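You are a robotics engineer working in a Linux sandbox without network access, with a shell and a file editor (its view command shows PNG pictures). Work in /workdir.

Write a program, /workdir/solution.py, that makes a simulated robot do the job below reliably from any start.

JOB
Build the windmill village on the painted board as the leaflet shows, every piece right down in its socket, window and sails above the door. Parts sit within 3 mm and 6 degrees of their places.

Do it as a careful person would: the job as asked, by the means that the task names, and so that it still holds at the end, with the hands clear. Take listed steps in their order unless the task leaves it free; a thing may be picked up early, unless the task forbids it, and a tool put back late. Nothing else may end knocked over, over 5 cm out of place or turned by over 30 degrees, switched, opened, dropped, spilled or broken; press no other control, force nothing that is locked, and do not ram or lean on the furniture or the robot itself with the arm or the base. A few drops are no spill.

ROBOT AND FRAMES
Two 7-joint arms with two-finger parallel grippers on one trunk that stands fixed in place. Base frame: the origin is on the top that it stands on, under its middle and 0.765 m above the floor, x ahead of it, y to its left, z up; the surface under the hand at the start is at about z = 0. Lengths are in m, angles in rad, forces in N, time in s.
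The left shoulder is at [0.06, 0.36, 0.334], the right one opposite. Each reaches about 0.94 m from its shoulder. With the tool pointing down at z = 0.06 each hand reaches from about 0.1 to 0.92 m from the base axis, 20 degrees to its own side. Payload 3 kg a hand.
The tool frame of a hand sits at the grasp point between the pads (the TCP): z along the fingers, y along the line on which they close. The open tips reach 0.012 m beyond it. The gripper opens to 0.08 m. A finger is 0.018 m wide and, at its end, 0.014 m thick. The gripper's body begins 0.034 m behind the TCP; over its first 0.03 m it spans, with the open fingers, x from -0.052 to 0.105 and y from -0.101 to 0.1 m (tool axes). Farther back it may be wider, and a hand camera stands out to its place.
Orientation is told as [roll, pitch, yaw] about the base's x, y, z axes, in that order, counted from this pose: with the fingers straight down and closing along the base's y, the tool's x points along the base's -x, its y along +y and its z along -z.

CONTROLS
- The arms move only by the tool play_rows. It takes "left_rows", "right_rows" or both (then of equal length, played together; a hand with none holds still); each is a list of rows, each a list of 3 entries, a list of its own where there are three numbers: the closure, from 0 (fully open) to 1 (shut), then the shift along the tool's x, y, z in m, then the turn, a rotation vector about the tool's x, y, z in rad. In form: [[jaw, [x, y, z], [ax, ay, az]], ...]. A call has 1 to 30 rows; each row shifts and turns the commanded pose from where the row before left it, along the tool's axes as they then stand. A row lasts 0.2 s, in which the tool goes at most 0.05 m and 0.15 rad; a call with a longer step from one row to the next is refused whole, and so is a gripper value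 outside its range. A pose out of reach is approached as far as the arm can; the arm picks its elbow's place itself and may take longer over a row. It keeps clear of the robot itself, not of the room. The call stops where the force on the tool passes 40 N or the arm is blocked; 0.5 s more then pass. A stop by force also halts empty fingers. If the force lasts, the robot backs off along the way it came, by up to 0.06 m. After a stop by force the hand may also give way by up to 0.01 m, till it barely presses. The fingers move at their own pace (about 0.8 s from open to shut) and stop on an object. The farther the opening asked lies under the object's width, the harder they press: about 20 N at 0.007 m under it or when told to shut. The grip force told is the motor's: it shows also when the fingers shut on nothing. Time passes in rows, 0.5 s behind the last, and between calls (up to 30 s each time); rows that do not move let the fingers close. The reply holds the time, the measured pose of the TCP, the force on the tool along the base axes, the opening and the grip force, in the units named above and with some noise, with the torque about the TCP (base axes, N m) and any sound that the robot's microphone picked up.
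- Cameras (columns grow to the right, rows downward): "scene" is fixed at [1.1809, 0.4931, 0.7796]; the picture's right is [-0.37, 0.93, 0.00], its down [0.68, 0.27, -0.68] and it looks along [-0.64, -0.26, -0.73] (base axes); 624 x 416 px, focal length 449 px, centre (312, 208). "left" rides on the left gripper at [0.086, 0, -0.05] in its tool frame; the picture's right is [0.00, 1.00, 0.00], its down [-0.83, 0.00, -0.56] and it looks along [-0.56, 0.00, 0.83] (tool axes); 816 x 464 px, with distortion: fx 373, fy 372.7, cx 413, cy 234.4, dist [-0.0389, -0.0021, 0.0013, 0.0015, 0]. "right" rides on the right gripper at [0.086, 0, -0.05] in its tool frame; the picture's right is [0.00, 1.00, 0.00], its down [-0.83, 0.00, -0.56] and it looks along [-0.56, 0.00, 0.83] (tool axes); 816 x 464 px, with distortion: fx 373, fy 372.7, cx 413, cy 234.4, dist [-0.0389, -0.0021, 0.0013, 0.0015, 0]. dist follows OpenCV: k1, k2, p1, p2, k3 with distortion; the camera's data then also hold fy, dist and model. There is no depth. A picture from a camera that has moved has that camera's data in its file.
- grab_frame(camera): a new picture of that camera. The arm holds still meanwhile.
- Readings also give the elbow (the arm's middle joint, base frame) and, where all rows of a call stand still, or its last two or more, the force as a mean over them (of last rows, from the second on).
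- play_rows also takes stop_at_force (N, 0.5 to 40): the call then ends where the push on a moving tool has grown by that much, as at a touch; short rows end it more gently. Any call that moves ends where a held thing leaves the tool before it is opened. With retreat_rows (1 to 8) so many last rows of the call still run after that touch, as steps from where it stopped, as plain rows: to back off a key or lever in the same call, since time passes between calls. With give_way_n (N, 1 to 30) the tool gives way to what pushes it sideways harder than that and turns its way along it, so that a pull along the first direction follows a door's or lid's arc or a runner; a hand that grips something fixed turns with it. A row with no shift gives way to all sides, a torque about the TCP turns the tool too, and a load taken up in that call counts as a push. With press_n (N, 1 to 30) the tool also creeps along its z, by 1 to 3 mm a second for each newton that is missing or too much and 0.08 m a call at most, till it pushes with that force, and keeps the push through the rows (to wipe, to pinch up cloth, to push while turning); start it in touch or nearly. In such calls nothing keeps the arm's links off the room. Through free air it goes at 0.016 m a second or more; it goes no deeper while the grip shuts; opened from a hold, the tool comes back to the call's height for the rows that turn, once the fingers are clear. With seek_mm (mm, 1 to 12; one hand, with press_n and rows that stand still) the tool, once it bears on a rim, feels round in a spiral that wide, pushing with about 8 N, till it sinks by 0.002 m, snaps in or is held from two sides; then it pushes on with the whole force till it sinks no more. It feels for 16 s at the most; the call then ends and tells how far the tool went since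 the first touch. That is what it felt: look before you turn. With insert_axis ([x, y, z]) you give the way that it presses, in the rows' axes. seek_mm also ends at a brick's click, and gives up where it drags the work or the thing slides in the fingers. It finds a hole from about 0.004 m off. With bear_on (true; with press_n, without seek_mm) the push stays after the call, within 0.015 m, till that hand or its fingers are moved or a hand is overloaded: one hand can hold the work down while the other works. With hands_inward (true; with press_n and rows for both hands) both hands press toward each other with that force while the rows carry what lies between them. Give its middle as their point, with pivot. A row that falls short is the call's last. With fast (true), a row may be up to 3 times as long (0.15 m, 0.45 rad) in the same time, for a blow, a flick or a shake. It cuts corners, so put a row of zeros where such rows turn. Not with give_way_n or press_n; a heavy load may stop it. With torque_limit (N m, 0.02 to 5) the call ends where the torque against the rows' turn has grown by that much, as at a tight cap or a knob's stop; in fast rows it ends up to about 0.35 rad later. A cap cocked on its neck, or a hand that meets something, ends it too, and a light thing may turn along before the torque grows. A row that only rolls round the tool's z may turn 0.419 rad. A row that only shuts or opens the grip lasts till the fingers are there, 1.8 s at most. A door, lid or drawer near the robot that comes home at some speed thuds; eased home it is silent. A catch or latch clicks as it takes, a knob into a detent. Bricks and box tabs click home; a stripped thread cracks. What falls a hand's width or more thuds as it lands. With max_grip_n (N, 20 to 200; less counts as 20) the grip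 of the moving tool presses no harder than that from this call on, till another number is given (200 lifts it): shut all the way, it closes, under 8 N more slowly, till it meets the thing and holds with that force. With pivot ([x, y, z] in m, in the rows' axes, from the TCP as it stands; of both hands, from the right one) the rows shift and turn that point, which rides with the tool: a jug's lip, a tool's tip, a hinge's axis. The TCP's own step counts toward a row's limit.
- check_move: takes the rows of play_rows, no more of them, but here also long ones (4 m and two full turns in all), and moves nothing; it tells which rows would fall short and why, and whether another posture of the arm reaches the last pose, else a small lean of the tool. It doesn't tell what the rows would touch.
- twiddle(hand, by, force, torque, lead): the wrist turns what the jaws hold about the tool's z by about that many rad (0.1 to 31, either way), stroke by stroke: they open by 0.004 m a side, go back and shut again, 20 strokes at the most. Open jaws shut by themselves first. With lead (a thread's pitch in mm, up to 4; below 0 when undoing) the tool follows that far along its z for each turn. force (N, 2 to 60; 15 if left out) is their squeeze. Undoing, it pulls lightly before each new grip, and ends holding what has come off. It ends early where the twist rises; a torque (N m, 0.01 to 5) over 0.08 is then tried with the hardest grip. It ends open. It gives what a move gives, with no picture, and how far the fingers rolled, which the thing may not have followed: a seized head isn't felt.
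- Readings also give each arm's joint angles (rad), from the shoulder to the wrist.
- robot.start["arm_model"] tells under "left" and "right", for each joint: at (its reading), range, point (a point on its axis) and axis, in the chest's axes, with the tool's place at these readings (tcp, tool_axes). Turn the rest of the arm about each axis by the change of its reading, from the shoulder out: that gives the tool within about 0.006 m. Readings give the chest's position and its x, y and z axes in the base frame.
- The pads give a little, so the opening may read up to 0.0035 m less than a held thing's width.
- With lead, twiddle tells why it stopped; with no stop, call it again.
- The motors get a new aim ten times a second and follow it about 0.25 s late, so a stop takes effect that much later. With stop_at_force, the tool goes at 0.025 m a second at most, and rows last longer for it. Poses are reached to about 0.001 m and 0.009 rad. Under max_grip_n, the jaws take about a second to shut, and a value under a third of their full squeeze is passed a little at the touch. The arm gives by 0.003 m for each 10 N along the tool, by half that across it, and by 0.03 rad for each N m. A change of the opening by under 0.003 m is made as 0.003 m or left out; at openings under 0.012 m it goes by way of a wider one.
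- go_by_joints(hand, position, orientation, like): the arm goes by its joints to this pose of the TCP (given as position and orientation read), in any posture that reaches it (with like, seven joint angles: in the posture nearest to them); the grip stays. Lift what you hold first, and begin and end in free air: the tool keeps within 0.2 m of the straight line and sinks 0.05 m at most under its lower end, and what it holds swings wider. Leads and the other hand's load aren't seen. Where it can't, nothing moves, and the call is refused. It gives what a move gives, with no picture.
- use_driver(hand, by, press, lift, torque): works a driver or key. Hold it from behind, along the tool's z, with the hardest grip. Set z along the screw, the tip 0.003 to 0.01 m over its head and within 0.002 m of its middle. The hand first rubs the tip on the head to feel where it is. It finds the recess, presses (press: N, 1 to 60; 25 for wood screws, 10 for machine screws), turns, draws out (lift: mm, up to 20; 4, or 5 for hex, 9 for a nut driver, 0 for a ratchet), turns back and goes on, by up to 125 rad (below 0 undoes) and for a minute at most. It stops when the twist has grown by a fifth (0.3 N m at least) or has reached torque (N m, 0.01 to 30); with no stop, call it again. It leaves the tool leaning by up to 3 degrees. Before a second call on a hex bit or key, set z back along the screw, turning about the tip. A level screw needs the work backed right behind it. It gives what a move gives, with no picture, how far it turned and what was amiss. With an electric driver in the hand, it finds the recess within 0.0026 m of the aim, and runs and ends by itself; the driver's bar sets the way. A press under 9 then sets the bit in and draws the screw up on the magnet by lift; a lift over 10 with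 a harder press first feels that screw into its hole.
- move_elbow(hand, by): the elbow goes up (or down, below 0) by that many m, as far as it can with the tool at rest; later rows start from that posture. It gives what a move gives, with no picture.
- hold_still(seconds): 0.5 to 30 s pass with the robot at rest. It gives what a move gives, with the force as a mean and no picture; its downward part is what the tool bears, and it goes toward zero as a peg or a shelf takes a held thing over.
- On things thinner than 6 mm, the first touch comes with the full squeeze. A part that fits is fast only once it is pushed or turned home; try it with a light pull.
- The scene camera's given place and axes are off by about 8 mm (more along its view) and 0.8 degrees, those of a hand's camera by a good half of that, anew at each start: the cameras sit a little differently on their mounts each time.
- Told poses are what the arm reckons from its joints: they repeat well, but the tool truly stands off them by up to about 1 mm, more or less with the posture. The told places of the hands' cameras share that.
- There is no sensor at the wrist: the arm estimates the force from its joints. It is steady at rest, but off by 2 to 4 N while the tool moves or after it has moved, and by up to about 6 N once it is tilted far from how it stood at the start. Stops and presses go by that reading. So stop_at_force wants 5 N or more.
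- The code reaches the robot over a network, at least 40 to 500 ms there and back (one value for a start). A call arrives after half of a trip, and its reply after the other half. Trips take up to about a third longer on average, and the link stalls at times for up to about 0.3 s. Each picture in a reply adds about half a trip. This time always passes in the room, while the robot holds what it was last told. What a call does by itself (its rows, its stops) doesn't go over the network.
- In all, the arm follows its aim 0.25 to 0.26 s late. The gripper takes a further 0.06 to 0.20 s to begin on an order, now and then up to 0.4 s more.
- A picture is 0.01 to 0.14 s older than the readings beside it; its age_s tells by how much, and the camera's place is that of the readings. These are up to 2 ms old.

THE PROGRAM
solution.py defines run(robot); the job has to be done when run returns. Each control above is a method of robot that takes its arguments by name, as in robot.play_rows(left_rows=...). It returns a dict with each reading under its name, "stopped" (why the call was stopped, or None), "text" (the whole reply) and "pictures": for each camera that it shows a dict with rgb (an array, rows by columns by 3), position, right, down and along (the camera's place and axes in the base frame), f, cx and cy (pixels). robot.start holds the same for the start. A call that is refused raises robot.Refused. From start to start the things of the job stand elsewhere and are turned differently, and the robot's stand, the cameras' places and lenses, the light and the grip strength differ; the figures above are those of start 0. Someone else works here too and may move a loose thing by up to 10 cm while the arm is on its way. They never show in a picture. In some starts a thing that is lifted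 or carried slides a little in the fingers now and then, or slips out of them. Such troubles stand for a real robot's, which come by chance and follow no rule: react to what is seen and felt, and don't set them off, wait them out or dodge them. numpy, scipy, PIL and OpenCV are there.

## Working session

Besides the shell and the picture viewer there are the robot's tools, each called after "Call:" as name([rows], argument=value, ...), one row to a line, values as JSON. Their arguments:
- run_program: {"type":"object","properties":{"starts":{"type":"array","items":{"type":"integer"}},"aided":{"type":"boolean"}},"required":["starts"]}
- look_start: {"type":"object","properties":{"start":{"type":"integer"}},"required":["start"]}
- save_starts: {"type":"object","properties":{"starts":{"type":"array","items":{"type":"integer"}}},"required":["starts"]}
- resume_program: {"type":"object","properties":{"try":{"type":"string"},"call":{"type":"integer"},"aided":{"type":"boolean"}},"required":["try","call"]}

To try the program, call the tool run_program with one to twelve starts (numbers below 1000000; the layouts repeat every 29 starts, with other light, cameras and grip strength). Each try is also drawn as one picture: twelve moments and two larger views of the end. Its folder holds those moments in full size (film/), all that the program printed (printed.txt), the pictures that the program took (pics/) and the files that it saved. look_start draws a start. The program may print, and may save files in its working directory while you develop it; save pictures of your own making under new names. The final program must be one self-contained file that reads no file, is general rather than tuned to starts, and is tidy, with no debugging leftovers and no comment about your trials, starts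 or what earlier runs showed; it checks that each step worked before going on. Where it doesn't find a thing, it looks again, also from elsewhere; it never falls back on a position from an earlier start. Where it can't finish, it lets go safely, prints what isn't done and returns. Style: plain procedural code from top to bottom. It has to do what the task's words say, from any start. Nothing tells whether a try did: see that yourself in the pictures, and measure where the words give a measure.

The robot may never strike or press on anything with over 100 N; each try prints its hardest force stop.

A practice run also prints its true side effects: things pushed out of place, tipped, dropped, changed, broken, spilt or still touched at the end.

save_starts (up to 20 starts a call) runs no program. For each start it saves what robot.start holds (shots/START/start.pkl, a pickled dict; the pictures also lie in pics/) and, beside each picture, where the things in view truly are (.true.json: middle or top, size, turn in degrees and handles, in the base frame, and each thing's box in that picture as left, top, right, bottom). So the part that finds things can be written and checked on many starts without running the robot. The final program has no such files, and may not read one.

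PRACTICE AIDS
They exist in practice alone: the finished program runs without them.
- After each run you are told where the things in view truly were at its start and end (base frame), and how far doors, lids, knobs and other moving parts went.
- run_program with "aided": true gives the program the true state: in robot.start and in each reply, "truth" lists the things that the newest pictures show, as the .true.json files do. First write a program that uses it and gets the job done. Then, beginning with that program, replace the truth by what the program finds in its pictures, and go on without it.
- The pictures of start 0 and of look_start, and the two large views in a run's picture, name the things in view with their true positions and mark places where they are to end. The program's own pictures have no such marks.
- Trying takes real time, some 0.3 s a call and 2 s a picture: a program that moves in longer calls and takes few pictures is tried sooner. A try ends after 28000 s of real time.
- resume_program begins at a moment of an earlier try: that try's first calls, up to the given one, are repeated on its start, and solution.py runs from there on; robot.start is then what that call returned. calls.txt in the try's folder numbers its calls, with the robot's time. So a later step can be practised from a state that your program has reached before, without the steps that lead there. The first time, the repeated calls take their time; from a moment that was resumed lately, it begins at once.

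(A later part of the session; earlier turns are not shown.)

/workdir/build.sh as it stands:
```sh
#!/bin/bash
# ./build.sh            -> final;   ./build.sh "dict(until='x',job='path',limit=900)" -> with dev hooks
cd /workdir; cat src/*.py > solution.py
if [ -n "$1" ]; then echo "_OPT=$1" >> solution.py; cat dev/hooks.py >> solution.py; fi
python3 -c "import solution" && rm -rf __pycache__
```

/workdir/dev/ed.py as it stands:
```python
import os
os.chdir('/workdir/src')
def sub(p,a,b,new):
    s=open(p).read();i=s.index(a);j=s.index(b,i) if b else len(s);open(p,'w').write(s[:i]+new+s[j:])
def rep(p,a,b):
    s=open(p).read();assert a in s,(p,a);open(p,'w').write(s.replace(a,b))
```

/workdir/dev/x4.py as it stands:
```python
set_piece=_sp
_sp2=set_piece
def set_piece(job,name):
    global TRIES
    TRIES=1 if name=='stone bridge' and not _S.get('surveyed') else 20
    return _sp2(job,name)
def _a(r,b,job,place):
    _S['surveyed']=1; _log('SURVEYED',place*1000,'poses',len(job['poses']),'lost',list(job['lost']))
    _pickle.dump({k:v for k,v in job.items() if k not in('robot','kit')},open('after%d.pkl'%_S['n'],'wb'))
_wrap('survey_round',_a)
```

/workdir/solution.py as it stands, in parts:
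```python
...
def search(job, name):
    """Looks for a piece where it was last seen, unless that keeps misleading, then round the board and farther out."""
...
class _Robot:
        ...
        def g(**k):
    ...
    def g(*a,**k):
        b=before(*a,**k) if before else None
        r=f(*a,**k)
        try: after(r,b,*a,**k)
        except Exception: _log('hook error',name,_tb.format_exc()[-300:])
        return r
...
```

View /workdir/v/a.png

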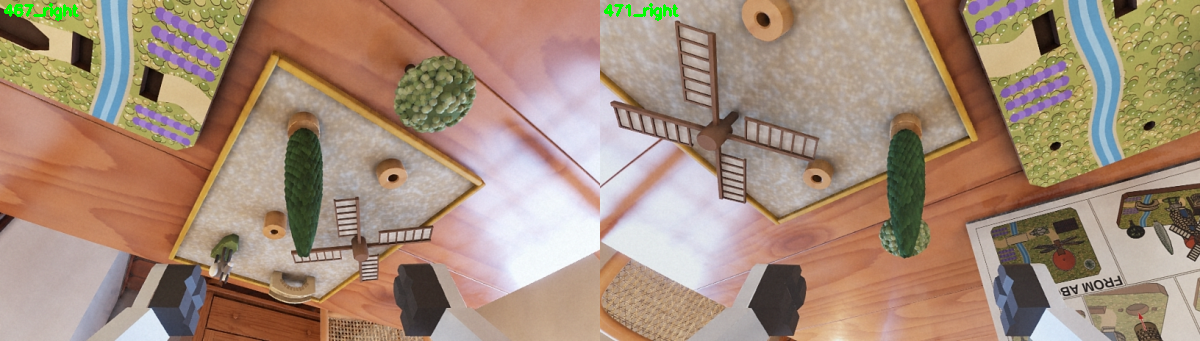

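```bash
cd /workdir && ./build.sh && cp solution.py dev/final_v3.py && md5sum solution.py && cat dev/tidy.py && python3 dev/tidy.py; awk 'length>120' solution.py | wc -l; grep -nE "#|open\(|pickle|print\(|truth|import " solution.py | cut -c1-150; head -20 solution.py
```

```text
c74100d934559305ba53cc55498e6061  solution.py
from ed import *
R=[
('c_models.py','''    solids = [solid([(x, y, z) for x in (-29, 29) for y, z in ((-15, 55), (15, 55), (15, 60.6), (0, 68.4), (-15, 60.6))], "wood"),
''','''    gable = ((-15, 55), (15, 55), (15, 60.6), (0, 68.4), (-15, 60.6))
    solids = [solid([(x, y, z) for x in (-29, 29) for y, z in gable], "wood"),
'''),
('c_models.py','''        solids.append(solid(slab([(x, z) for x in ends for z in (0 if pier else under[x], deck[x])], (-12, 12)), "sand"))
''','''        section = [(x, z) for x in ends for z in (0 if pier else under[x], deck[x])]
        solids.append(solid(slab(section, (-12, 12)), "sand"))
'''),
('c_models.py','''-50), "grey"), solid(egg((21''','''-50), "grey"),
              solid(egg((21'''),
('c_models.py','''    shape["points"], shape["normals"], shape["colours"] = np.hsplit(np.random.default_rng(0).permutation(np.vstack(skin)), 3)
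''','''    shuffled = np.random.default_rng(0).permutation(np.vstack(skin))
    shape["points"], shape["normals"], shape["colours"] = np.hsplit(shuffled, 3)
'''),
('c_models.py','''def slab(outline, ys):
    """Points of an (x, z) outline drawn out along y."""
    return [(x, y, z) for x, z in outline for y in ys]''','''def slab(section, ys):
    """Points of an (x, z) section drawn out along y."""
    return [(x, y, z) for x, z in section for y in ys]'''),
('c_models.py','def joined(solids):\n','def joined(solids):\n    """Convex solids as one body that may hide things."""\n'),
('c_pieces.py','''The ways to pinch with these points on the pads: the tool's poses in the piece, open and shut, widths and costs.''','''The ways to pinch these points: the tool's poses in the piece, open and shut, their widths and their costs.'''),
('c_pieces.py','''    return at @ turn(twist) @ stack[on_pads], at @ stack[on_pads], np.full(on_pads.sum(), width * MM), cost + extras[on_pads]
''','''    stack = stack[on_pads]
    return at @ turn(twist) @ stack, at @ stack, np.full(len(stack), width * MM), cost + extras[on_pads]
'''),
('c_pieces.py','''(16, 54, 2)), "tower foot", 8''','''(16, 54, 2)),
                           "tower foot", 8'''),
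('c_pieces.py','''flat_pinches(((0, 0, 25), Y, 24, 0), ((-19, 0, 20), Y, 24, 1.5), ((19, 0, 20), Y, 24, 1.5))
                              + [((0, 0, z), X, 60, 3) for z in (11, 19)] + [''','''flat_pinches(((0, 0, 25), Y, 24, 0), *(((x, 0, 20), Y, 24, 1.5) for x in (-19, 19)))
                              + [((0, 0, z), X, 60, 3) for z in (11, 19)]
                              + ['''),
('c_pieces.py','ASKEW = 6\n','ASKEW = 6  # from this cost on, a pinch has its jaws askew\n'),
('d_fit.py','''else 0.3, np.full(2 * count''','''else 0.3,
                          np.full(2 * count'''),
('d_fit.py',''' * across).sum(1) + slack[0] * mark["border"]
''',''' * across).sum(1)
                now += slack[0] * mark["border"]
'''),
('d_fit.py','def in_sight(view, points, blockers):\n','def in_sight(view, points, blockers):\n    """Which points lie in the picture, hidden neither by these things nor by the fingers."""\n'),
('e_room.py','''0.09)] + [(0, 0, z, 0.045)''','''0.09)]
                      + [(0, 0, z, 0.045)'''),
('e_room.py','''    heights = np.full((*(((both.max(0) - corner) / cell).astype(int) + max(spreads) + 3), 3), (floor, -9, -9), np.float32)
''','''    size = ((both.max(0) - corner) / cell).astype(int) + max(spreads) + 3
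    heights = np.full((*size, 3), (floor, -9, -9), np.float32)
'''),
('e_room.py','''        np.maximum.at(heights[..., k], tuple(((some[:, :2] - corner) / cell).astype(int).T), some[:, 2].astype(np.float32))
''','''        cells = ((some[:, :2] - corner) / cell).astype(int)
        np.maximum.at(heights[..., k], tuple(cells.T), some[:, 2].astype(np.float32))
'''),
('e_room.py','''    points += [carry(T, job["kit"][name]["points"]) for name, T in {**job["lost"], **job["poses"]}.items() if name != without]
''','''    pieces = {**job["lost"], **job["poses"]}
    points += [carry(T, job["kit"][name]["points"]) for name, T in pieces.items() if name != without]
'''),
('f_move.py','''picture["cy"]], [0, 0, 1.0]])''','''picture["cy"]], Z])'''),
('f_move.py','def rows_between(start, end, opening, step):\n','def rows_between(start, end, opening, step):\n    """Rows that lead from one pose straight to another."""\n'),
('f_move.py','def set_jaws(job, hand, opening, **options):\n','def set_jaws(job, hand, opening):\n    """Drives the jaws to an opening and gives the width at which they stop."""\n'),
('f_move.py','''rows}, **options)
    return job["reading"][hand + "_width"]''','''rows})
    return job["reading"][hand + "_width"]'''),
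('f_move.py','def travel(job, hand, goal, room):\n','def travel(job, hand, goal, room):\n    """Takes the arm through free air to a posture; False if it finds no way or loses what it holds."""\n'),
('g_board.py','''the board (mm; origin amid its top, the door toward -y)

''','''the board

# Places on it are in mm from the middle of its top, with the mill's door toward -y.
'''),
('g_board.py','''3.5, 3.5), oblong(34, -45''','''3.5, 3.5),
           oblong(34, -45'''),
('g_board.py','''np.array([(-23.6, -10.6), (12.2, -10.6), (23.6, -4.4), (23.6, 4.4), (12.2, 10.6), (-23.6, 10.6)]) + (-11, -50)]''','''np.array([(-34.6, -60.6), (1.2, -60.6), (12.6, -54.4), (12.6, -45.6), (1.2, -39.4), (-34.6, -39.4)])]'''),
('g_board.py','def make_ready(job, hand):\n','def make_ready(job, hand):\n    """Gives this hand its turn; False if its camera can\'t be calibrated."""\n'),
('h_stereo.py','''mask[..., None] for log, mask''','''mask[..., None]
               for log, mask'''),
('i_find.py','''                nudges[1:, :3, :3] = Rotation.from_rotvec(chance.normal(0, spread * 3 * MM / shape["radius"], (79, 3))).as_matrix()
''','''                twists = chance.normal(0, spread * 3 * MM / shape["radius"], (79, 3))
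                nudges[1:, :3, :3] = Rotation.from_rotvec(twists).as_matrix()
'''),
('i_find.py','''    return T[:3, 2] @ other[:3, 2] > 0.9 and shape["tree"].query(carry(inv(T) @ other, shape["points"][:60]))[0].max() < 6 * MM
''','''    return T[:3, 2] @ other[:3, 2] > 0.9 and on_piece(shape, T, carry(other, shape["points"][:60]), 6 * MM).all()
'''),
('i_find.py','for the likeliest poses of a piece, marked down where a close look has not found it.',"for a piece's likeliest poses, marked down where a close look did not find it."),
('i_find.py','''    for score, T in sorted(candidates(shape, cloud, plan, job["chance"]), key=''','''    found = candidates(shape, cloud, plan, job["chance"])
    for score, T in sorted(found, key='''),
('i_find.py','''        guesses = [guess for name in names if name not in job["poses"] for guess in guesses_at(job, name, scans, cloud, plan)]
''','''        missing = [name for name in names if name not in job["poses"]]
        guesses = [guess for name in missing for guess in guesses_at(job, name, scans, cloud, plan)]
'''),
('i_find.py','''    heights = cv2.morphologyEx(cv2.medianBlur(tops["layers"][0][..., 0].copy(), 5), cv2.MORPH_OPEN''','''    heights = cv2.medianBlur(tops["layers"][0][..., 0].copy(), 5)
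    heights = cv2.morphologyEx(heights, cv2.MORPH_OPEN'''),
('j_plan.py','''    costs[chosen] = stance_costs(job, hand, surroundings(job, name), T @''','''    room = surroundings(job, name)
    costs[chosen] = stance_costs(job, hand, room, T @'''),
('j_plan.py','''    return job["kit"][name]["tippy"] and norm(off[:2, 3]) < 3 * MM and abs(off[2, 3]) < 2 * MM and job["poses"][name][2, 2] > 0.97
''','''    right_down = norm(off[:2, 3]) < 3 * MM and abs(off[2, 3]) < 2 * MM
    return job["kit"][name]["tippy"] and right_down and job["poses"][name][2, 2] > 0.97
'''),
('j_plan.py','''    _, first, same = np.unique((spun + 1e-7).round(4).reshape(-1, 16) + 0, axis=0,''','''    rounded = (spun + 1e-7).round(4).reshape(-1, 16) + 0
    _, first, same = np.unique(rounded, axis=0,'''),
('j_plan.py','''    tops = room["fine"]["layers"][0].max(2)
    things = (room["fine"]["corner"] + np.argwhere(tops > height) * room["fine"]["cell"] for''','''    tops, corner, cell = room["fine"]["layers"][0].max(2), room["fine"]["corner"], room["fine"]["cell"]
    things = (corner + np.argwhere(tops > height) * cell for'''),
('j_plan.py','''    return list(itertools.islice((spot for spot in kept if hand == builder(job) or builder_reaches(job, spot, room)), 8))
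''','''    usable = (spot for spot in kept if hand == builder(job) or builder_reaches(job, spot, room))
    return list(itertools.islice(usable, 8))
'''),
('j_plan.py','''            for plan in itertools.islice(resting_plans(trial, hand, name, shape["grips"], shape["widths"], at_pick), 40):
''','''            rests = resting_plans(trial, hand, name, shape["grips"], shape["widths"], at_pick)
            for plan in itertools.islice(rests, 40):
'''),
('j_plan.py','def builder(job):\n','def builder(job):\n    """The hand nearer to the board."""\n'),
('k_work.py','''    for view in views:
        costs += 4 * np.maximum(0, ways @ unit(middle - view["pose"][:3, 3]) - (0.0 if name in job["unmarked"] else 0.45))
''','''    overlap = 0 if name in job["unmarked"] else 0.45
    for view in views:
        costs += 4 * np.maximum(0, ways @ unit(middle - view["pose"][:3, 3]) - overlap)
'''),
('k_work.py','''    return shift(carry(T, crown)) @ inv(turned_up(seat[:3, :3] @ unit(top))) @ turned_up(T[:3, 2]) @ pose(T[:3, :3]) @ shift(-crown)
''','''    lean = inv(turned_up(seat[:3, :3] @ unit(top))) @ turned_up(T[:3, 2])
    return shift(carry(T, crown)) @ lean @ pose(T[:3, :3]) @ shift(-crown)
'''),
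('k_work.py','''    T, score = best_fit(shape, [snap(job, hand)], loose_belief(shape, job["poses"][name], 0.7, 0.3), others, job["chance"], 3)
''','''    prior = loose_belief(shape, job["poses"][name], 0.7, 0.3)
    T, score = best_fit(shape, [snap(job, hand)], prior, others, job["chance"], 3)
'''),
('k_work.py','''            job["poses"][shape["on"]] = roof_at(shape["depth"] + 2 * MM, belief(roof, roof, (0.7, 0.7, 0.1), (0.1, 0.1, 3)))
''','''            nudged = belief(roof, roof, (0.7, 0.7, 0.1), (0.1, 0.1, 3))
            job["poses"][shape["on"]] = roof_at(shape["depth"] + 2 * MM, nudged)
'''),
('k_work.py','''Moves a piece towards its seat, or first lays aside the uppermost one that it carries; False if there is no way.''','''Moves a piece toward its seat, or first lays aside the uppermost one on it; False if there is no way.'''),
('k_work.py','''        hands = sorted(HANDS, key=lambda hand: reach_to(hand, job["board"][:3, 3]) + 5 * max(stretch, reach_to(hand, place)))
''','''        board = job["board"][:3, 3]
        hands = sorted(HANDS, key=lambda hand: reach_to(hand, board) + 5 * max(stretch, reach_to(hand, place)))
'''),
('k_work.py','def advance(job, seat, left):\n','def advance(job, seat, left):\n    """Moves the held piece along its socket till so much way is left or it touches, and takes a picture."""\n'),
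('k_work.py','''def begin(robot):
''','''def begin(robot):
    """All that is known of the job, as the first readings and the scene camera tell it."""
'''),
('k_work.py','''"seated": set(), "moves": 0, "bumps": [], "failed": [], "unmarked": set(), "tight": False,''','''"seated": set(), "unmarked": set(),
           "moves": 0, "bumps": [], "failed": [], "tight": False,'''),
('k_work.py','''    job["unseen"] = carry(job["board"], box(np.arange(-0.55, 0.55, 0.01), np.arange(-0.4, 0.1, 0.01), (0,))) * (1, 1, 0)
    lift_hands(job)
    look_around(job, "left")
''','''    round_board = box(np.arange(-0.55, 0.55, 0.01), np.arange(-0.4, 0.1, 0.01), (0,))
    job["unseen"] = carry(job["board"], round_board) * (1, 1, 0)
'''),
('k_work.py','''        undone = build(job)
    except robot.Refused as refusal:
        print("The robot refused a call:", refusal)
''','''        lift_hands(job)
        look_around(job, "left")
        undone = build(job)
    except (robot.Refused, cv2.error, np.linalg.LinAlgError) as trouble:
        print("Can't go on:", trouble)
'''),
]
for r in R: rep(*r)
0
2:import itertools
3:from contextlib import suppress
5:import cv2
6:import numpy as np
7:from scipy.ndimage import label
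8:from scipy.optimize import least_squares
9:from scipy.spatial import ConvexHull, cKDTree
10:from scipy.spatial.transform import Rotation
20:# ---------------------------------------------------------------- poses (4 x 4 matrices)
87:# ---------------------------------------------------------------- the arms' kinematics and bulk
101:# Balls that cover the right arm (the left one is its mirror image):
102:# the joint they ride behind, their place in its frame, their radius.
170:# ---------------------------------------------------------------- the kit, as convex solids (sizes in mm)
350:SHAKY = 6  # from this cost on, a pinch serves only to lay a piece elsewhere
470:# ---------------------------------------------------------------- pictures, and fitting a shape to them
706:# ---------------------------------------------------------------- keeping clear of things
726:HEADROOM = 0.79  # a lamp hangs over the table
927:# ---------------------------------------------------------------- moving the arms and taking pictures
1114:# ---------------------------------------------------------------- the board
1116:# Places on it are in mm from the middle of its top, with the mill's door toward -y.
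1290:# ---------------------------------------------------------------- depth from several pictures
1429:# ---------------------------------------------------------------- finding the pieces in coloured points
1685:# ---------------------------------------------------------------- choosing a grip
2002:# ---------------------------------------------------------------- looking closely
2004:GLIMPSED, SEEN, SURE = 0.52, 0.62, 0.74  # scores of a fit
2160:# ---------------------------------------------------------------- picking up and setting down
2454:# ---------------------------------------------------------------- the job
2506:        print("Can't go on:", trouble)
2512:    print("Not done: " + ", ".join(undone) if undone else "The village is built.")
"""Builds the windmill village: finds the pieces with the hand cameras and sets them in the leaflet's order."""
import itertools
from contextlib import suppress

import cv2
import numpy as np
from scipy.ndimage import label
from scipy.optimize import least_squares
from scipy.spatial import ConvexHull, cKDTree
from scipy.spatial.transform import Rotation

MM = 0.001
DEG = np.pi / 180
HANDS = ("left", "right")
X, Y, Z = np.eye(3)
inv = np.linalg.inv
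norm = np.linalg.norm


# ---------------------------------------------------------------- poses (4 x 4 matrices)Traceback (most recent call last):
  File "/workdir/dev/tidy.py", line 157, in <module>
    for r in R: rep(*r)
                ~~~^^^^
  File "/workdir/dev/ed.py", line 6, in rep
    s=open(p).read();assert a in s,(p,a);open(p,'w').write(s.replace(a,b))
                            ^^^^^^
AssertionError: ('c_models.py', '    solids = [solid([(x, y, z) for x in (-29, 29) for y, z in ((-15, 55), (15, 55), (15, 60.6), (0, 68.4), (-15, 60.6))], "wood"),\n')
```

```bash
cd /workdir && cat src/*.py | md5sum && md5sum solution.py && python3 - <<'EOF'
import ast,builtins
t=ast.parse(open('solution.py').read())
loads={n.id for n in ast.walk(t) if isinstance(n,ast.Name) and isinstance(n.ctx,ast.Load)}
defs=set()
for n in t.body:
    if isinstance(n,ast.FunctionDef): defs.add(n.name)
    elif isinstance(n,(ast.Import,ast.ImportFrom)): defs|={a.asname or a.name for a in n.names}
    elif isinstance(n,ast.Assign): defs|={m.id for x in n.targets for m in ast.walk(x) if isinstance(m,ast.Name)}
print('unused',defs-loads)
for f in t.body:
    if isinstance(f,ast.FunctionDef):
        L={n.id for n in ast.walk(f) if isinstance(n,ast.Name) and isinstance(n.ctx,ast.Load)}
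        S={n.id for n in ast.walk(f) if isinstance(n,ast.Name) and isinstance(n.ctx,ast.Store)}|{a.arg for a in ast.walk(f) if isinstance(a,ast.arg)}|{g.name for g in ast.walk(f) if isinstance(g,ast.FunctionDef) and g is not f}
        if S-L-{'_'} or L-S-defs-set(dir(builtins)): print(f.name,S-L-{'_'},L-S-defs-set(dir(builtins)))
EOF
python3 - <<'EOF'
import random,os,re
used={int(re.search(r'start(\d+)',d).group(1)) for d in os.listdir('/workdir/runs') if 'start' in d}
random.seed(77)
out=[]
for L in (22,17,7,1,8,13,19,24, 20,28,6,18,10,14,2,26):
    while True:
        s=random.randrange(1000,34000)*29+L
        if s not in used: out.append(s);break
print(out[:8],out[8:])
EOF
```

```text
c74100d934559305ba53cc55498e6061  -
c74100d934559305ba53cc55498e6061  solution.py
unused {'run'}
run set() {'trouble'}
[509320, 648399, 404006, 486041, 396032, 247673, 584572, 934114] [480985, 305485, 980438, 33629, 561044, 82896, 973851, 357190]
```

Call:
run_program(starts=[509320,648399,404006,486041,396032,247673,584572,934114])

```text
start 509320: the program ran to its end; ended at 1768 s after 1122 calls; force stops 0; side effects: none; picture: runs/062_start509320/film.png
truly, at the start (base frame, m): painted village board middle [0.549, 0.183, 0.01], turned -180.0 degrees; mill tower foot middle [0.634, 0.37, 0.03], turned -85.0 degrees; mill tower top middle [0.769, 0.31, 0.033], turned 124.0 degrees; well roof middle [0.789, 0.427, 0.021], turned 156.0 degrees; mill roof middle [0.519, 0.414, 0.026], turned -108.0 degrees; sail cross middle [0.28, 0.42, 0.03], turned -28.0 degrees; tall cypress middle [0.35, 0.208, 0.071], turned 179.0 degrees; stone well middle [0.859, 0.274, 0.024], turned 168.0 degrees; stone bridge middle [0.177, 0.3, 0.02], turned -180.0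 degrees; little olive tree middle [0.276, 0.15, 0.034], turned 149.0 degrees; clay donkey middle [0.168, 0.415, 0.021], turned -85.0 degrees; short cypress middle [0.831, 0.367, 0.02], turned 88.0 degrees; windmill leaflet middle [0.526, -0.039, 0.133], turned 177.0 degrees; flower bunch middle [0.926, -0.019, 0.254], turned 90.0 degrees; flower jug middle [0.946, -0.001, 0.101], turned 40.0 degrees; village piece tray middle [0.282, 0.319, 0.014], turned 179.0 degrees
truly, at the end (base frame, m): painted village board middle [0.549, 0.183, 0.01], turned -180.0 degrees; mill tower foot middle [0.594, 0.148, 0.04], turned -180.0 degrees; mill tower top middle [0.595, 0.143, 0.087], turned -180.0 degrees; well roof middle [0.631, 0.232, 0.046], turned 0.0 degrees; mill roof middle [0.595, 0.146, 0.13], turned 179.0 degrees; sail cross middle [0.596, 0.177, 0.133], turned -92.0 degrees; tall cypress middle [0.527, 0.115, 0.073], turned 73.0 degrees; stone well middle [0.631, 0.232, 0.026], turned 95.0 degrees; stone bridge middle [0.491, 0.228, 0.026], turned 0.0 degrees; little olive tree middle [0.454, 0.133, 0.044], turned 156.0 degrees; clay donkey middle [0.556, 0.233, 0.039], turned -180.0 degrees; short cypress middle [0.652, 0.118, 0.053], turned -43.0 degrees
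The village is built.

start 648399: the program ran to its end; ended at 2437 s after 1700 calls; force stops 0; side effects: none; picture: runs/062_start648399/film.png
truly, at the start (base frame, m): painted village board middle [0.554, 0.181, 0.01], turned -180.0 degrees; mill tower foot middle [0.752, 0.396, 0.038], turned 153.0 degrees; mill tower top middle [0.854, 0.43, 0.033], turned 158.0 degrees; well roof middle [0.656, 0.405, 0.036], turned 91.0 degrees; mill roof middle [0.755, 0.269, 0.034], turned -120.0 degrees; sail cross middle [0.35, 0.332, 0.03], turned -178.0 degrees; tall cypress middle [0.366, 0.213, 0.07], turned -175.0 degrees; stone well middle [0.841, 0.324, 0.024], turned 137.0 degrees; stone bridge middle [0.219, 0.346, 0.023], turned -164.0 degrees; little olive tree middle [0.245, 0.208, 0.041], turned 106.0 degrees; clay donkey middle [0.418, 0.403, 0.019], turned 46.0 degrees; short cypress middle [0.844, 0.264, 0.02], turned 40.0 degrees; windmill leaflet middle [0.515, -0.065, 0.133], turned 177.0 degrees; village piece tray middle [0.314, 0.328, 0.014], turned 174.0 degrees; flower bunch middle [0.926, -0.019, 0.254], turned 90.0 degrees; village piece tray middle [0.822, 0.308, 0.012], turned 179.0 degrees
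truly, at the end (base frame, m): painted village board middle [0.554, 0.181, 0.01], turned -180.0 degrees; mill tower foot middle [0.599, 0.146, 0.04], turned -180.0 degrees; mill tower top middle [0.599, 0.14, 0.087], turned -179.0 degrees; well roof middle [0.636, 0.229, 0.046], turned -180.0 degrees; mill roof middle [0.599, 0.143, 0.13], turned -179.0 degrees; sail cross middle [0.599, 0.174, 0.133], turned 65.0 degrees; tall cypress middle [0.533, 0.112, 0.073], turned 120.0 degrees; stone well middle [0.636, 0.23, 0.026], turned 46.0 degrees; stone bridge middle [0.496, 0.225, 0.026], turned 180.0 degrees; little olive tree middle [0.459, 0.13, 0.044], turned -49.0 degrees; clay donkey middle [0.56, 0.231, 0.039], turned -179.0 degrees; short cypress middle [0.657, 0.116, 0.053], turned -47.0 degrees
The village is built.

start 404006: the program ran to its end; ended at 2194 s after 1512 calls; force stops 0; side effects: none; picture: runs/062_start404006/film.png
truly, at the start (base frame, m): painted village board middle [0.592, -0.151, 0.01], turned 92.0 degrees; mill tower foot middle [0.706, -0.347, 0.038], turned 2.0 degrees; mill tower top middle [0.811, -0.417, 0.033], turned 106.0 degrees; well roof middle [0.668, -0.416, 0.039], turned 90.0 degrees; mill roof middle [0.862, -0.218, 0.026], turned -156.0 degrees; sail cross middle [0.718, 0.257, 0.022], turned 90.0 degrees; tall cypress middle [0.61, 0.05, 0.071], turned 90.0 degrees; stone well middle [0.707, -0.431, 0.024], turned -137.0 degrees; stone bridge middle [0.866, 0.166, 0.02], turned 151.0 degrees; little olive tree middle [0.533, 0.118, 0.034], turned 52.0 degrees; clay donkey middle [0.657, 0.143, 0.037], turned 140.0 degrees; short cypress middle [0.773, -0.265, 0.012], turned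 67.0 degrees; strawberry tartlet middle [0.435, -0.86, 0.035], turned 0.0 degrees; teapot middle [0.221, -0.84, 0.074], turned -4.0 degrees; raspberry tartlet middle [0.394, -0.895, 0.029], turned 0.0 degrees; flower bunch middle [0.381, -0.526, 0.254], turned 0.0 degrees
truly, at the end (base frame, m): painted village board middle [0.592, -0.151, 0.01], turned 92.0 degrees; mill tower foot middle [0.558, -0.197, 0.04], turned 92.0 degrees; mill tower top middle [0.553, -0.197, 0.087], turned 92.0 degrees; well roof middle [0.64, -0.232, 0.046], turned 92.0 degrees; mill roof middle [0.556, -0.197, 0.13], turned 92.0 degrees; sail cross middle [0.587, -0.196, 0.133], turned 0.0 degrees; tall cypress middle [0.524, -0.131, 0.073], turned -60.0 degrees; stone well middle [0.642, -0.232, 0.026], turned -128.0 degrees; stone bridge middle [0.636, -0.091, 0.026], turned -89.0 degrees; little olive tree middle [0.539, -0.057, 0.044], turned -51.0 degrees; clay donkey middle [0.642, -0.156, 0.039], turned 92.0 degrees; short cypress middle [0.53, -0.255, 0.053], turned -143.0 degrees; flower bunch middle [0.381, -0.526, 0.254], turned 0.0 degrees; windmill leaflet middle [0.351, -0.137, 0.133], turned 87.0 degrees
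The village is built.

start 486041: the program ran to its end; ended at 1572 s after 1270 calls; force stops 0; side effects: none; picture: runs/062_start486041/film.png
truly, at the start (base frame, m): painted village board middle [0.549, 0.183, 0.01], turned 180.0 degrees; mill tower foot middle [0.756, 0.404, 0.038], turned -146.0 degrees; mill tower top middle [0.864, 0.401, 0.033], turned 129.0 degrees; well roof middle [0.871, 0.2, 0.027], turned 145.0 degrees; mill roof middle [0.754, 0.305, 0.034], turned -121.0 degrees; sail cross middle [0.343, 0.304, 0.03], turned -89.0 degrees; tall cypress middle [0.35, 0.208, 0.071], turned 179.0 degrees; stone well middle [0.846, 0.281, 0.024], turned -60.0 degrees; stone bridge middle [0.244, 0.473, 0.02], turned -125.0 degrees; little olive tree middle [0.198, 0.182, 0.042], turned 178.0 degrees; clay donkey middle [0.186, 0.365, 0.037], turned -92.0 degrees; short cypress middle [0.67, 0.364, 0.013], turned 60.0 degrees; windmill leaflet middle [0.527, -0.073, 0.133], turned 172.0 degrees; village piece tray middle [0.282, 0.319, 0.014], turned 179.0 degrees; flower bunch middle [0.926, -0.019, 0.254], turned 90.0 degrees
truly, at the end (base frame, m): painted village board middle [0.549, 0.183, 0.01], turned 180.0 degrees; mill tower foot middle [0.595, 0.148, 0.04], turned -180.0 degrees; mill tower top middle [0.595, 0.143, 0.087], turned -180.0 degrees; well roof middle [0.632, 0.231, 0.046], turned 0.0 degrees; mill roof middle [0.595, 0.146, 0.13], turned -180.0 degrees; sail cross middle [0.594, 0.177, 0.133], turned 180.0 degrees; tall cypress middle [0.527, 0.115, 0.073], turned 38.0 degrees; stone well middle [0.631, 0.231, 0.026], turned -91.0 degrees; stone bridge middle [0.491, 0.228, 0.026], turned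 0.0 degrees; little olive tree middle [0.454, 0.133, 0.044], turned 92.0 degrees; clay donkey middle [0.557, 0.233, 0.039], turned -180.0 degrees; short cypress middle [0.652, 0.117, 0.053], turned -19.0 degrees
The village is built.

start 396032: the program ran to its end; ended at 1437 s after 1111 calls; force stops 0; side effects: none; picture: runs/062_start396032/film.png
truly, at the start (base frame, m): painted village board middle [0.556, 0.203, 0.01], turned 180.0 degrees; mill tower foot middle [0.66, 0.438, 0.03], turned 118.0 degrees; mill tower top middle [0.864, 0.401, 0.033], turned 129.0 degrees; well roof middle [0.654, 0.342, 0.036], turned -157.0 degrees; mill roof middle [0.764, 0.368, 0.034], turned -155.0 degrees; sail cross middle [0.307, 0.327, 0.03], turned 179.0 degrees; tall cypress middle [0.341, 0.209, 0.071], turned 179.0 degrees; stone well middle [0.849, 0.323, 0.024], turned -61.0 degrees; stone bridge middle [0.194, 0.269, 0.024], turned -97.0 degrees; little olive tree middle [0.229, 0.113, 0.034], turned -154.0 degrees; clay donkey middle [0.183, 0.341, 0.037], turned -69.0 degrees; short cypress middle [0.87, 0.259, 0.02], turned 37.0 degrees; windmill leaflet middle [0.525, -0.056, 0.133], turned -179.0 degrees; village piece tray middle [0.272, 0.319, 0.014], turned 179.0 degrees; flower bunch middle [0.926, -0.019, 0.254], turned 90.0 degrees; flower jug middle [0.946, -0.001, 0.101], turned 40.0 degrees
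truly, at the end (base frame, m): painted village board middle [0.556, 0.203, 0.01], turned 180.0 degrees; mill tower foot middle [0.602, 0.168, 0.04], turned -180.0 degrees; mill tower top middle [0.602, 0.163, 0.087], turned -180.0 degrees; well roof middle [0.639, 0.251, 0.046], turned 180.0 degrees; mill roof middle [0.602, 0.166, 0.13], turned 179.0 degrees; sail cross middle [0.603, 0.197, 0.133], turned 91.0 degrees; tall cypress middle [0.534, 0.136, 0.073], turned 74.0 degrees; stone well middle [0.64, 0.251, 0.026], turned 160.0 degrees; stone bridge middle [0.498, 0.249, 0.026], turned -180.0 degrees; little olive tree middle [0.461, 0.153, 0.044], turned -145.0 degrees; clay donkey middle [0.563, 0.253, 0.039], turned -180.0 degrees; short cypress middle [0.659, 0.137, 0.053], turned -26.0 degrees
The village is built.

start 247673: the program ran to its end; ended at 1343 s after 1076 calls; force stops 0; side effects: none; picture: runs/062_start247673/film.png
truly, at the start (base frame, m): painted village board middle [0.549, 0.183, 0.01], turned -180.0 degrees; mill tower foot middle [0.755, 0.406, 0.038], turned -142.0 degrees; mill tower top middle [0.86, 0.369, 0.033], turned 35.0 degrees; well roof middle [0.771, 0.221, 0.046], turned -177.0 degrees; mill roof middle [0.759, 0.307, 0.034], turned -117.0 degrees; sail cross middle [0.317, 0.326, 0.03], turned 179.0 degrees; tall cypress middle [0.35, 0.208, 0.071], turned 179.0 degrees; stone well middle [0.621, 0.334, 0.016], turned -172.0 degrees; stone bridge middle [0.239, 0.43, 0.024], turned -166.0 degrees; little olive tree middle [0.265, 0.118, 0.034], turned -139.0 degrees; clay donkey middle [0.34, 0.437, 0.037], turned 164.0 degrees; short cypress middle [0.844, 0.204, 0.02], turned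 44.0 degrees; windmill leaflet middle [0.52, -0.036, 0.133], turned 178.0 degrees; village piece tray middle [0.282, 0.319, 0.014], turned 179.0 degrees; flower bunch middle [0.926, -0.019, 0.254], turned 90.0 degrees
truly, at the end (base frame, m): painted village board middle [0.549, 0.183, 0.01], turned -180.0 degrees; mill tower foot middle [0.595, 0.148, 0.04], turned 180.0 degrees; mill tower top middle [0.595, 0.143, 0.087], turned -180.0 degrees; well roof middle [0.632, 0.231, 0.046], turned -180.0 degrees; mill roof middle [0.596, 0.146, 0.13], turned 180.0 degrees; sail cross middle [0.596, 0.177, 0.133], turned 76.0 degrees; tall cypress middle [0.527, 0.115, 0.073], turned 80.0 degrees; stone well middle [0.632, 0.231, 0.026], turned -136.0 degrees; stone bridge middle [0.491, 0.228, 0.026], turned 0.0 degrees; little olive tree middle [0.454, 0.134, 0.044], turned 142.0 degrees; clay donkey middle [0.556, 0.233, 0.039], turned -179.0 degrees; short cypress middle [0.652, 0.118, 0.053], turned -60.0 degrees
The village is built.

start 584572: the program ran to its end; ended at 1334 s after 1031 calls; force stops 0; side effects: none; picture: runs/062_start584572/film.png
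truly, at the start (base frame, m): painted village board middle [0.549, 0.183, 0.01], turned -180.0 degrees; mill tower foot middle [0.75, 0.389, 0.038], turned 37.0 degrees; mill tower top middle [0.87, 0.401, 0.033], turned 129.0 degrees; well roof middle [0.809, 0.228, 0.026], turned 163.0 degrees; mill roof middle [0.619, 0.444, 0.026], turned 9.0 degrees; sail cross middle [0.317, 0.326, 0.03], turned 179.0 degrees; tall cypress middle [0.35, 0.208, 0.071], turned 179.0 degrees; stone well middle [0.844, 0.329, 0.024], turned -16.0 degrees; stone bridge middle [0.174, 0.409, 0.02], turned 18.0 degrees; little olive tree middle [0.265, 0.16, 0.034], turned -90.0 degrees; clay donkey middle [0.209, 0.326, 0.037], turned 84.0 degrees; short cypress middle [0.639, 0.33, 0.012], turned 39.0 degrees; windmill leaflet middle [0.527, -0.035, 0.133], turned 179.0 degrees; flower bunch middle [0.926, -0.019, 0.254], turned 90.0 degrees; flower jug middle [0.946, -0.001, 0.101], turned 40.0 degrees; village piece tray middle [0.282, 0.319, 0.014], turned 179.0 degrees
truly, at the end (base frame, m): painted village board middle [0.549, 0.183, 0.01], turned -180.0 degrees; mill tower foot middle [0.594, 0.148, 0.04], turned -180.0 degrees; mill tower top middle [0.595, 0.142, 0.087], turned -180.0 degrees; well roof middle [0.631, 0.231, 0.046], turned 0.0 degrees; mill roof middle [0.595, 0.145, 0.13], turned -180.0 degrees; sail cross middle [0.595, 0.176, 0.133], turned 94.0 degrees; tall cypress middle [0.527, 0.115, 0.073], turned 75.0 degrees; stone well middle [0.632, 0.231, 0.026], turned -45.0 degrees; stone bridge middle [0.49, 0.228, 0.026], turned -180.0 degrees; little olive tree middle [0.454, 0.134, 0.044], turned -92.0 degrees; clay donkey middle [0.556, 0.233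, 0.039], turned 179.0 degrees; short cypress middle [0.652, 0.117, 0.053], turned -40.0 degrees
The village is built.

start 934114: the program ran to its end; ended at 1947 s after 1354 calls; force stops 0; side effects: none; picture: runs/062_start934114/film.png
truly, at the start (base frame, m): painted village board middle [0.549, 0.183, 0.01], turned 180.0 degrees; mill tower foot middle [0.63, 0.409, 0.03], turned -79.0 degrees; mill tower top middle [0.865, 0.283, 0.033], turned 26.0 degrees; well roof middle [0.797, 0.188, 0.028], turned 9.0 degrees; mill roof middle [0.822, 0.379, 0.034], turned -95.0 degrees; sail cross middle [0.305, 0.336, 0.03], turned 175.0 degrees; tall cypress middle [0.331, 0.216, 0.071], turned 175.0 degrees; stone well middle [0.615, 0.326, 0.016], turned 34.0 degrees; stone bridge middle [0.196, 0.382, 0.024], turned -83.0 degrees; little olive tree middle [0.272, 0.128, 0.034], turned -122.0 degrees; clay donkey middle [0.335, 0.446, 0.037], turned 160.0 degrees; short cypress middle [0.75, 0.277, 0.02], turned -32.0 degrees; windmill leaflet middle [0.522, -0.039, 0.133], turned -179.0 degrees; flower bunch middle [0.926, -0.019, 0.254], turned 90.0 degrees; village piece tray middle [0.27, 0.331, 0.014], turned 175.0 degrees
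truly, at the end (base frame, m): painted village board middle [0.549, 0.183, 0.01], turned -180.0 degrees; mill tower foot middle [0.594, 0.148, 0.04], turned -180.0 degrees; mill tower top middle [0.594, 0.143, 0.087], turned 180.0 degrees; well roof middle [0.631, 0.23, 0.046], turned 0.0 degrees; mill roof middle [0.595, 0.146, 0.13], turned 180.0 degrees; sail cross middle [0.596, 0.178, 0.133], turned 105.0 degrees; tall cypress middle [0.527, 0.115, 0.073], turned 41.0 degrees; stone well middle [0.632, 0.231, 0.026], turned 125.0 degrees; stone bridge middle [0.491, 0.227, 0.026], turned 0.0 degrees; little olive tree middle [0.454, 0.133, 0.044], turned -114.0 degrees; clay donkey middle [0.557, 0.233, 0.039], turned -180.0 degrees; short cypress middle [0.652, 0.117, 0.053], turned 150.0 degrees
The village is built.
```

```bash
cd /workdir && md5sum solution.py dev/final_v3.py && ls -d runs/06[2-9]*; ls runs/062_start648399 runs/062_start648399/film
```

```text
c74100d934559305ba53cc55498e6061  solution.py
c74100d934559305ba53cc55498e6061  dev/final_v3.py
runs/062_start247673
runs/062_start396032
runs/062_start404006
runs/062_start486041
runs/062_start509320
runs/062_start584572
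runs/062_start648399
runs/062_start934114
runs/062_start648399:
calls.txt
film
film.png
pics
printed.txt
solution.py

runs/062_start648399/film:
00_0s.png
01_53s.png
02_104s.png
03_216s.png
04_365s.png
05_571s.png
06_781s.png
07_962s.png
08_1188s.png
09_1627s.png
10_2005s.png
11_2437s.png
```

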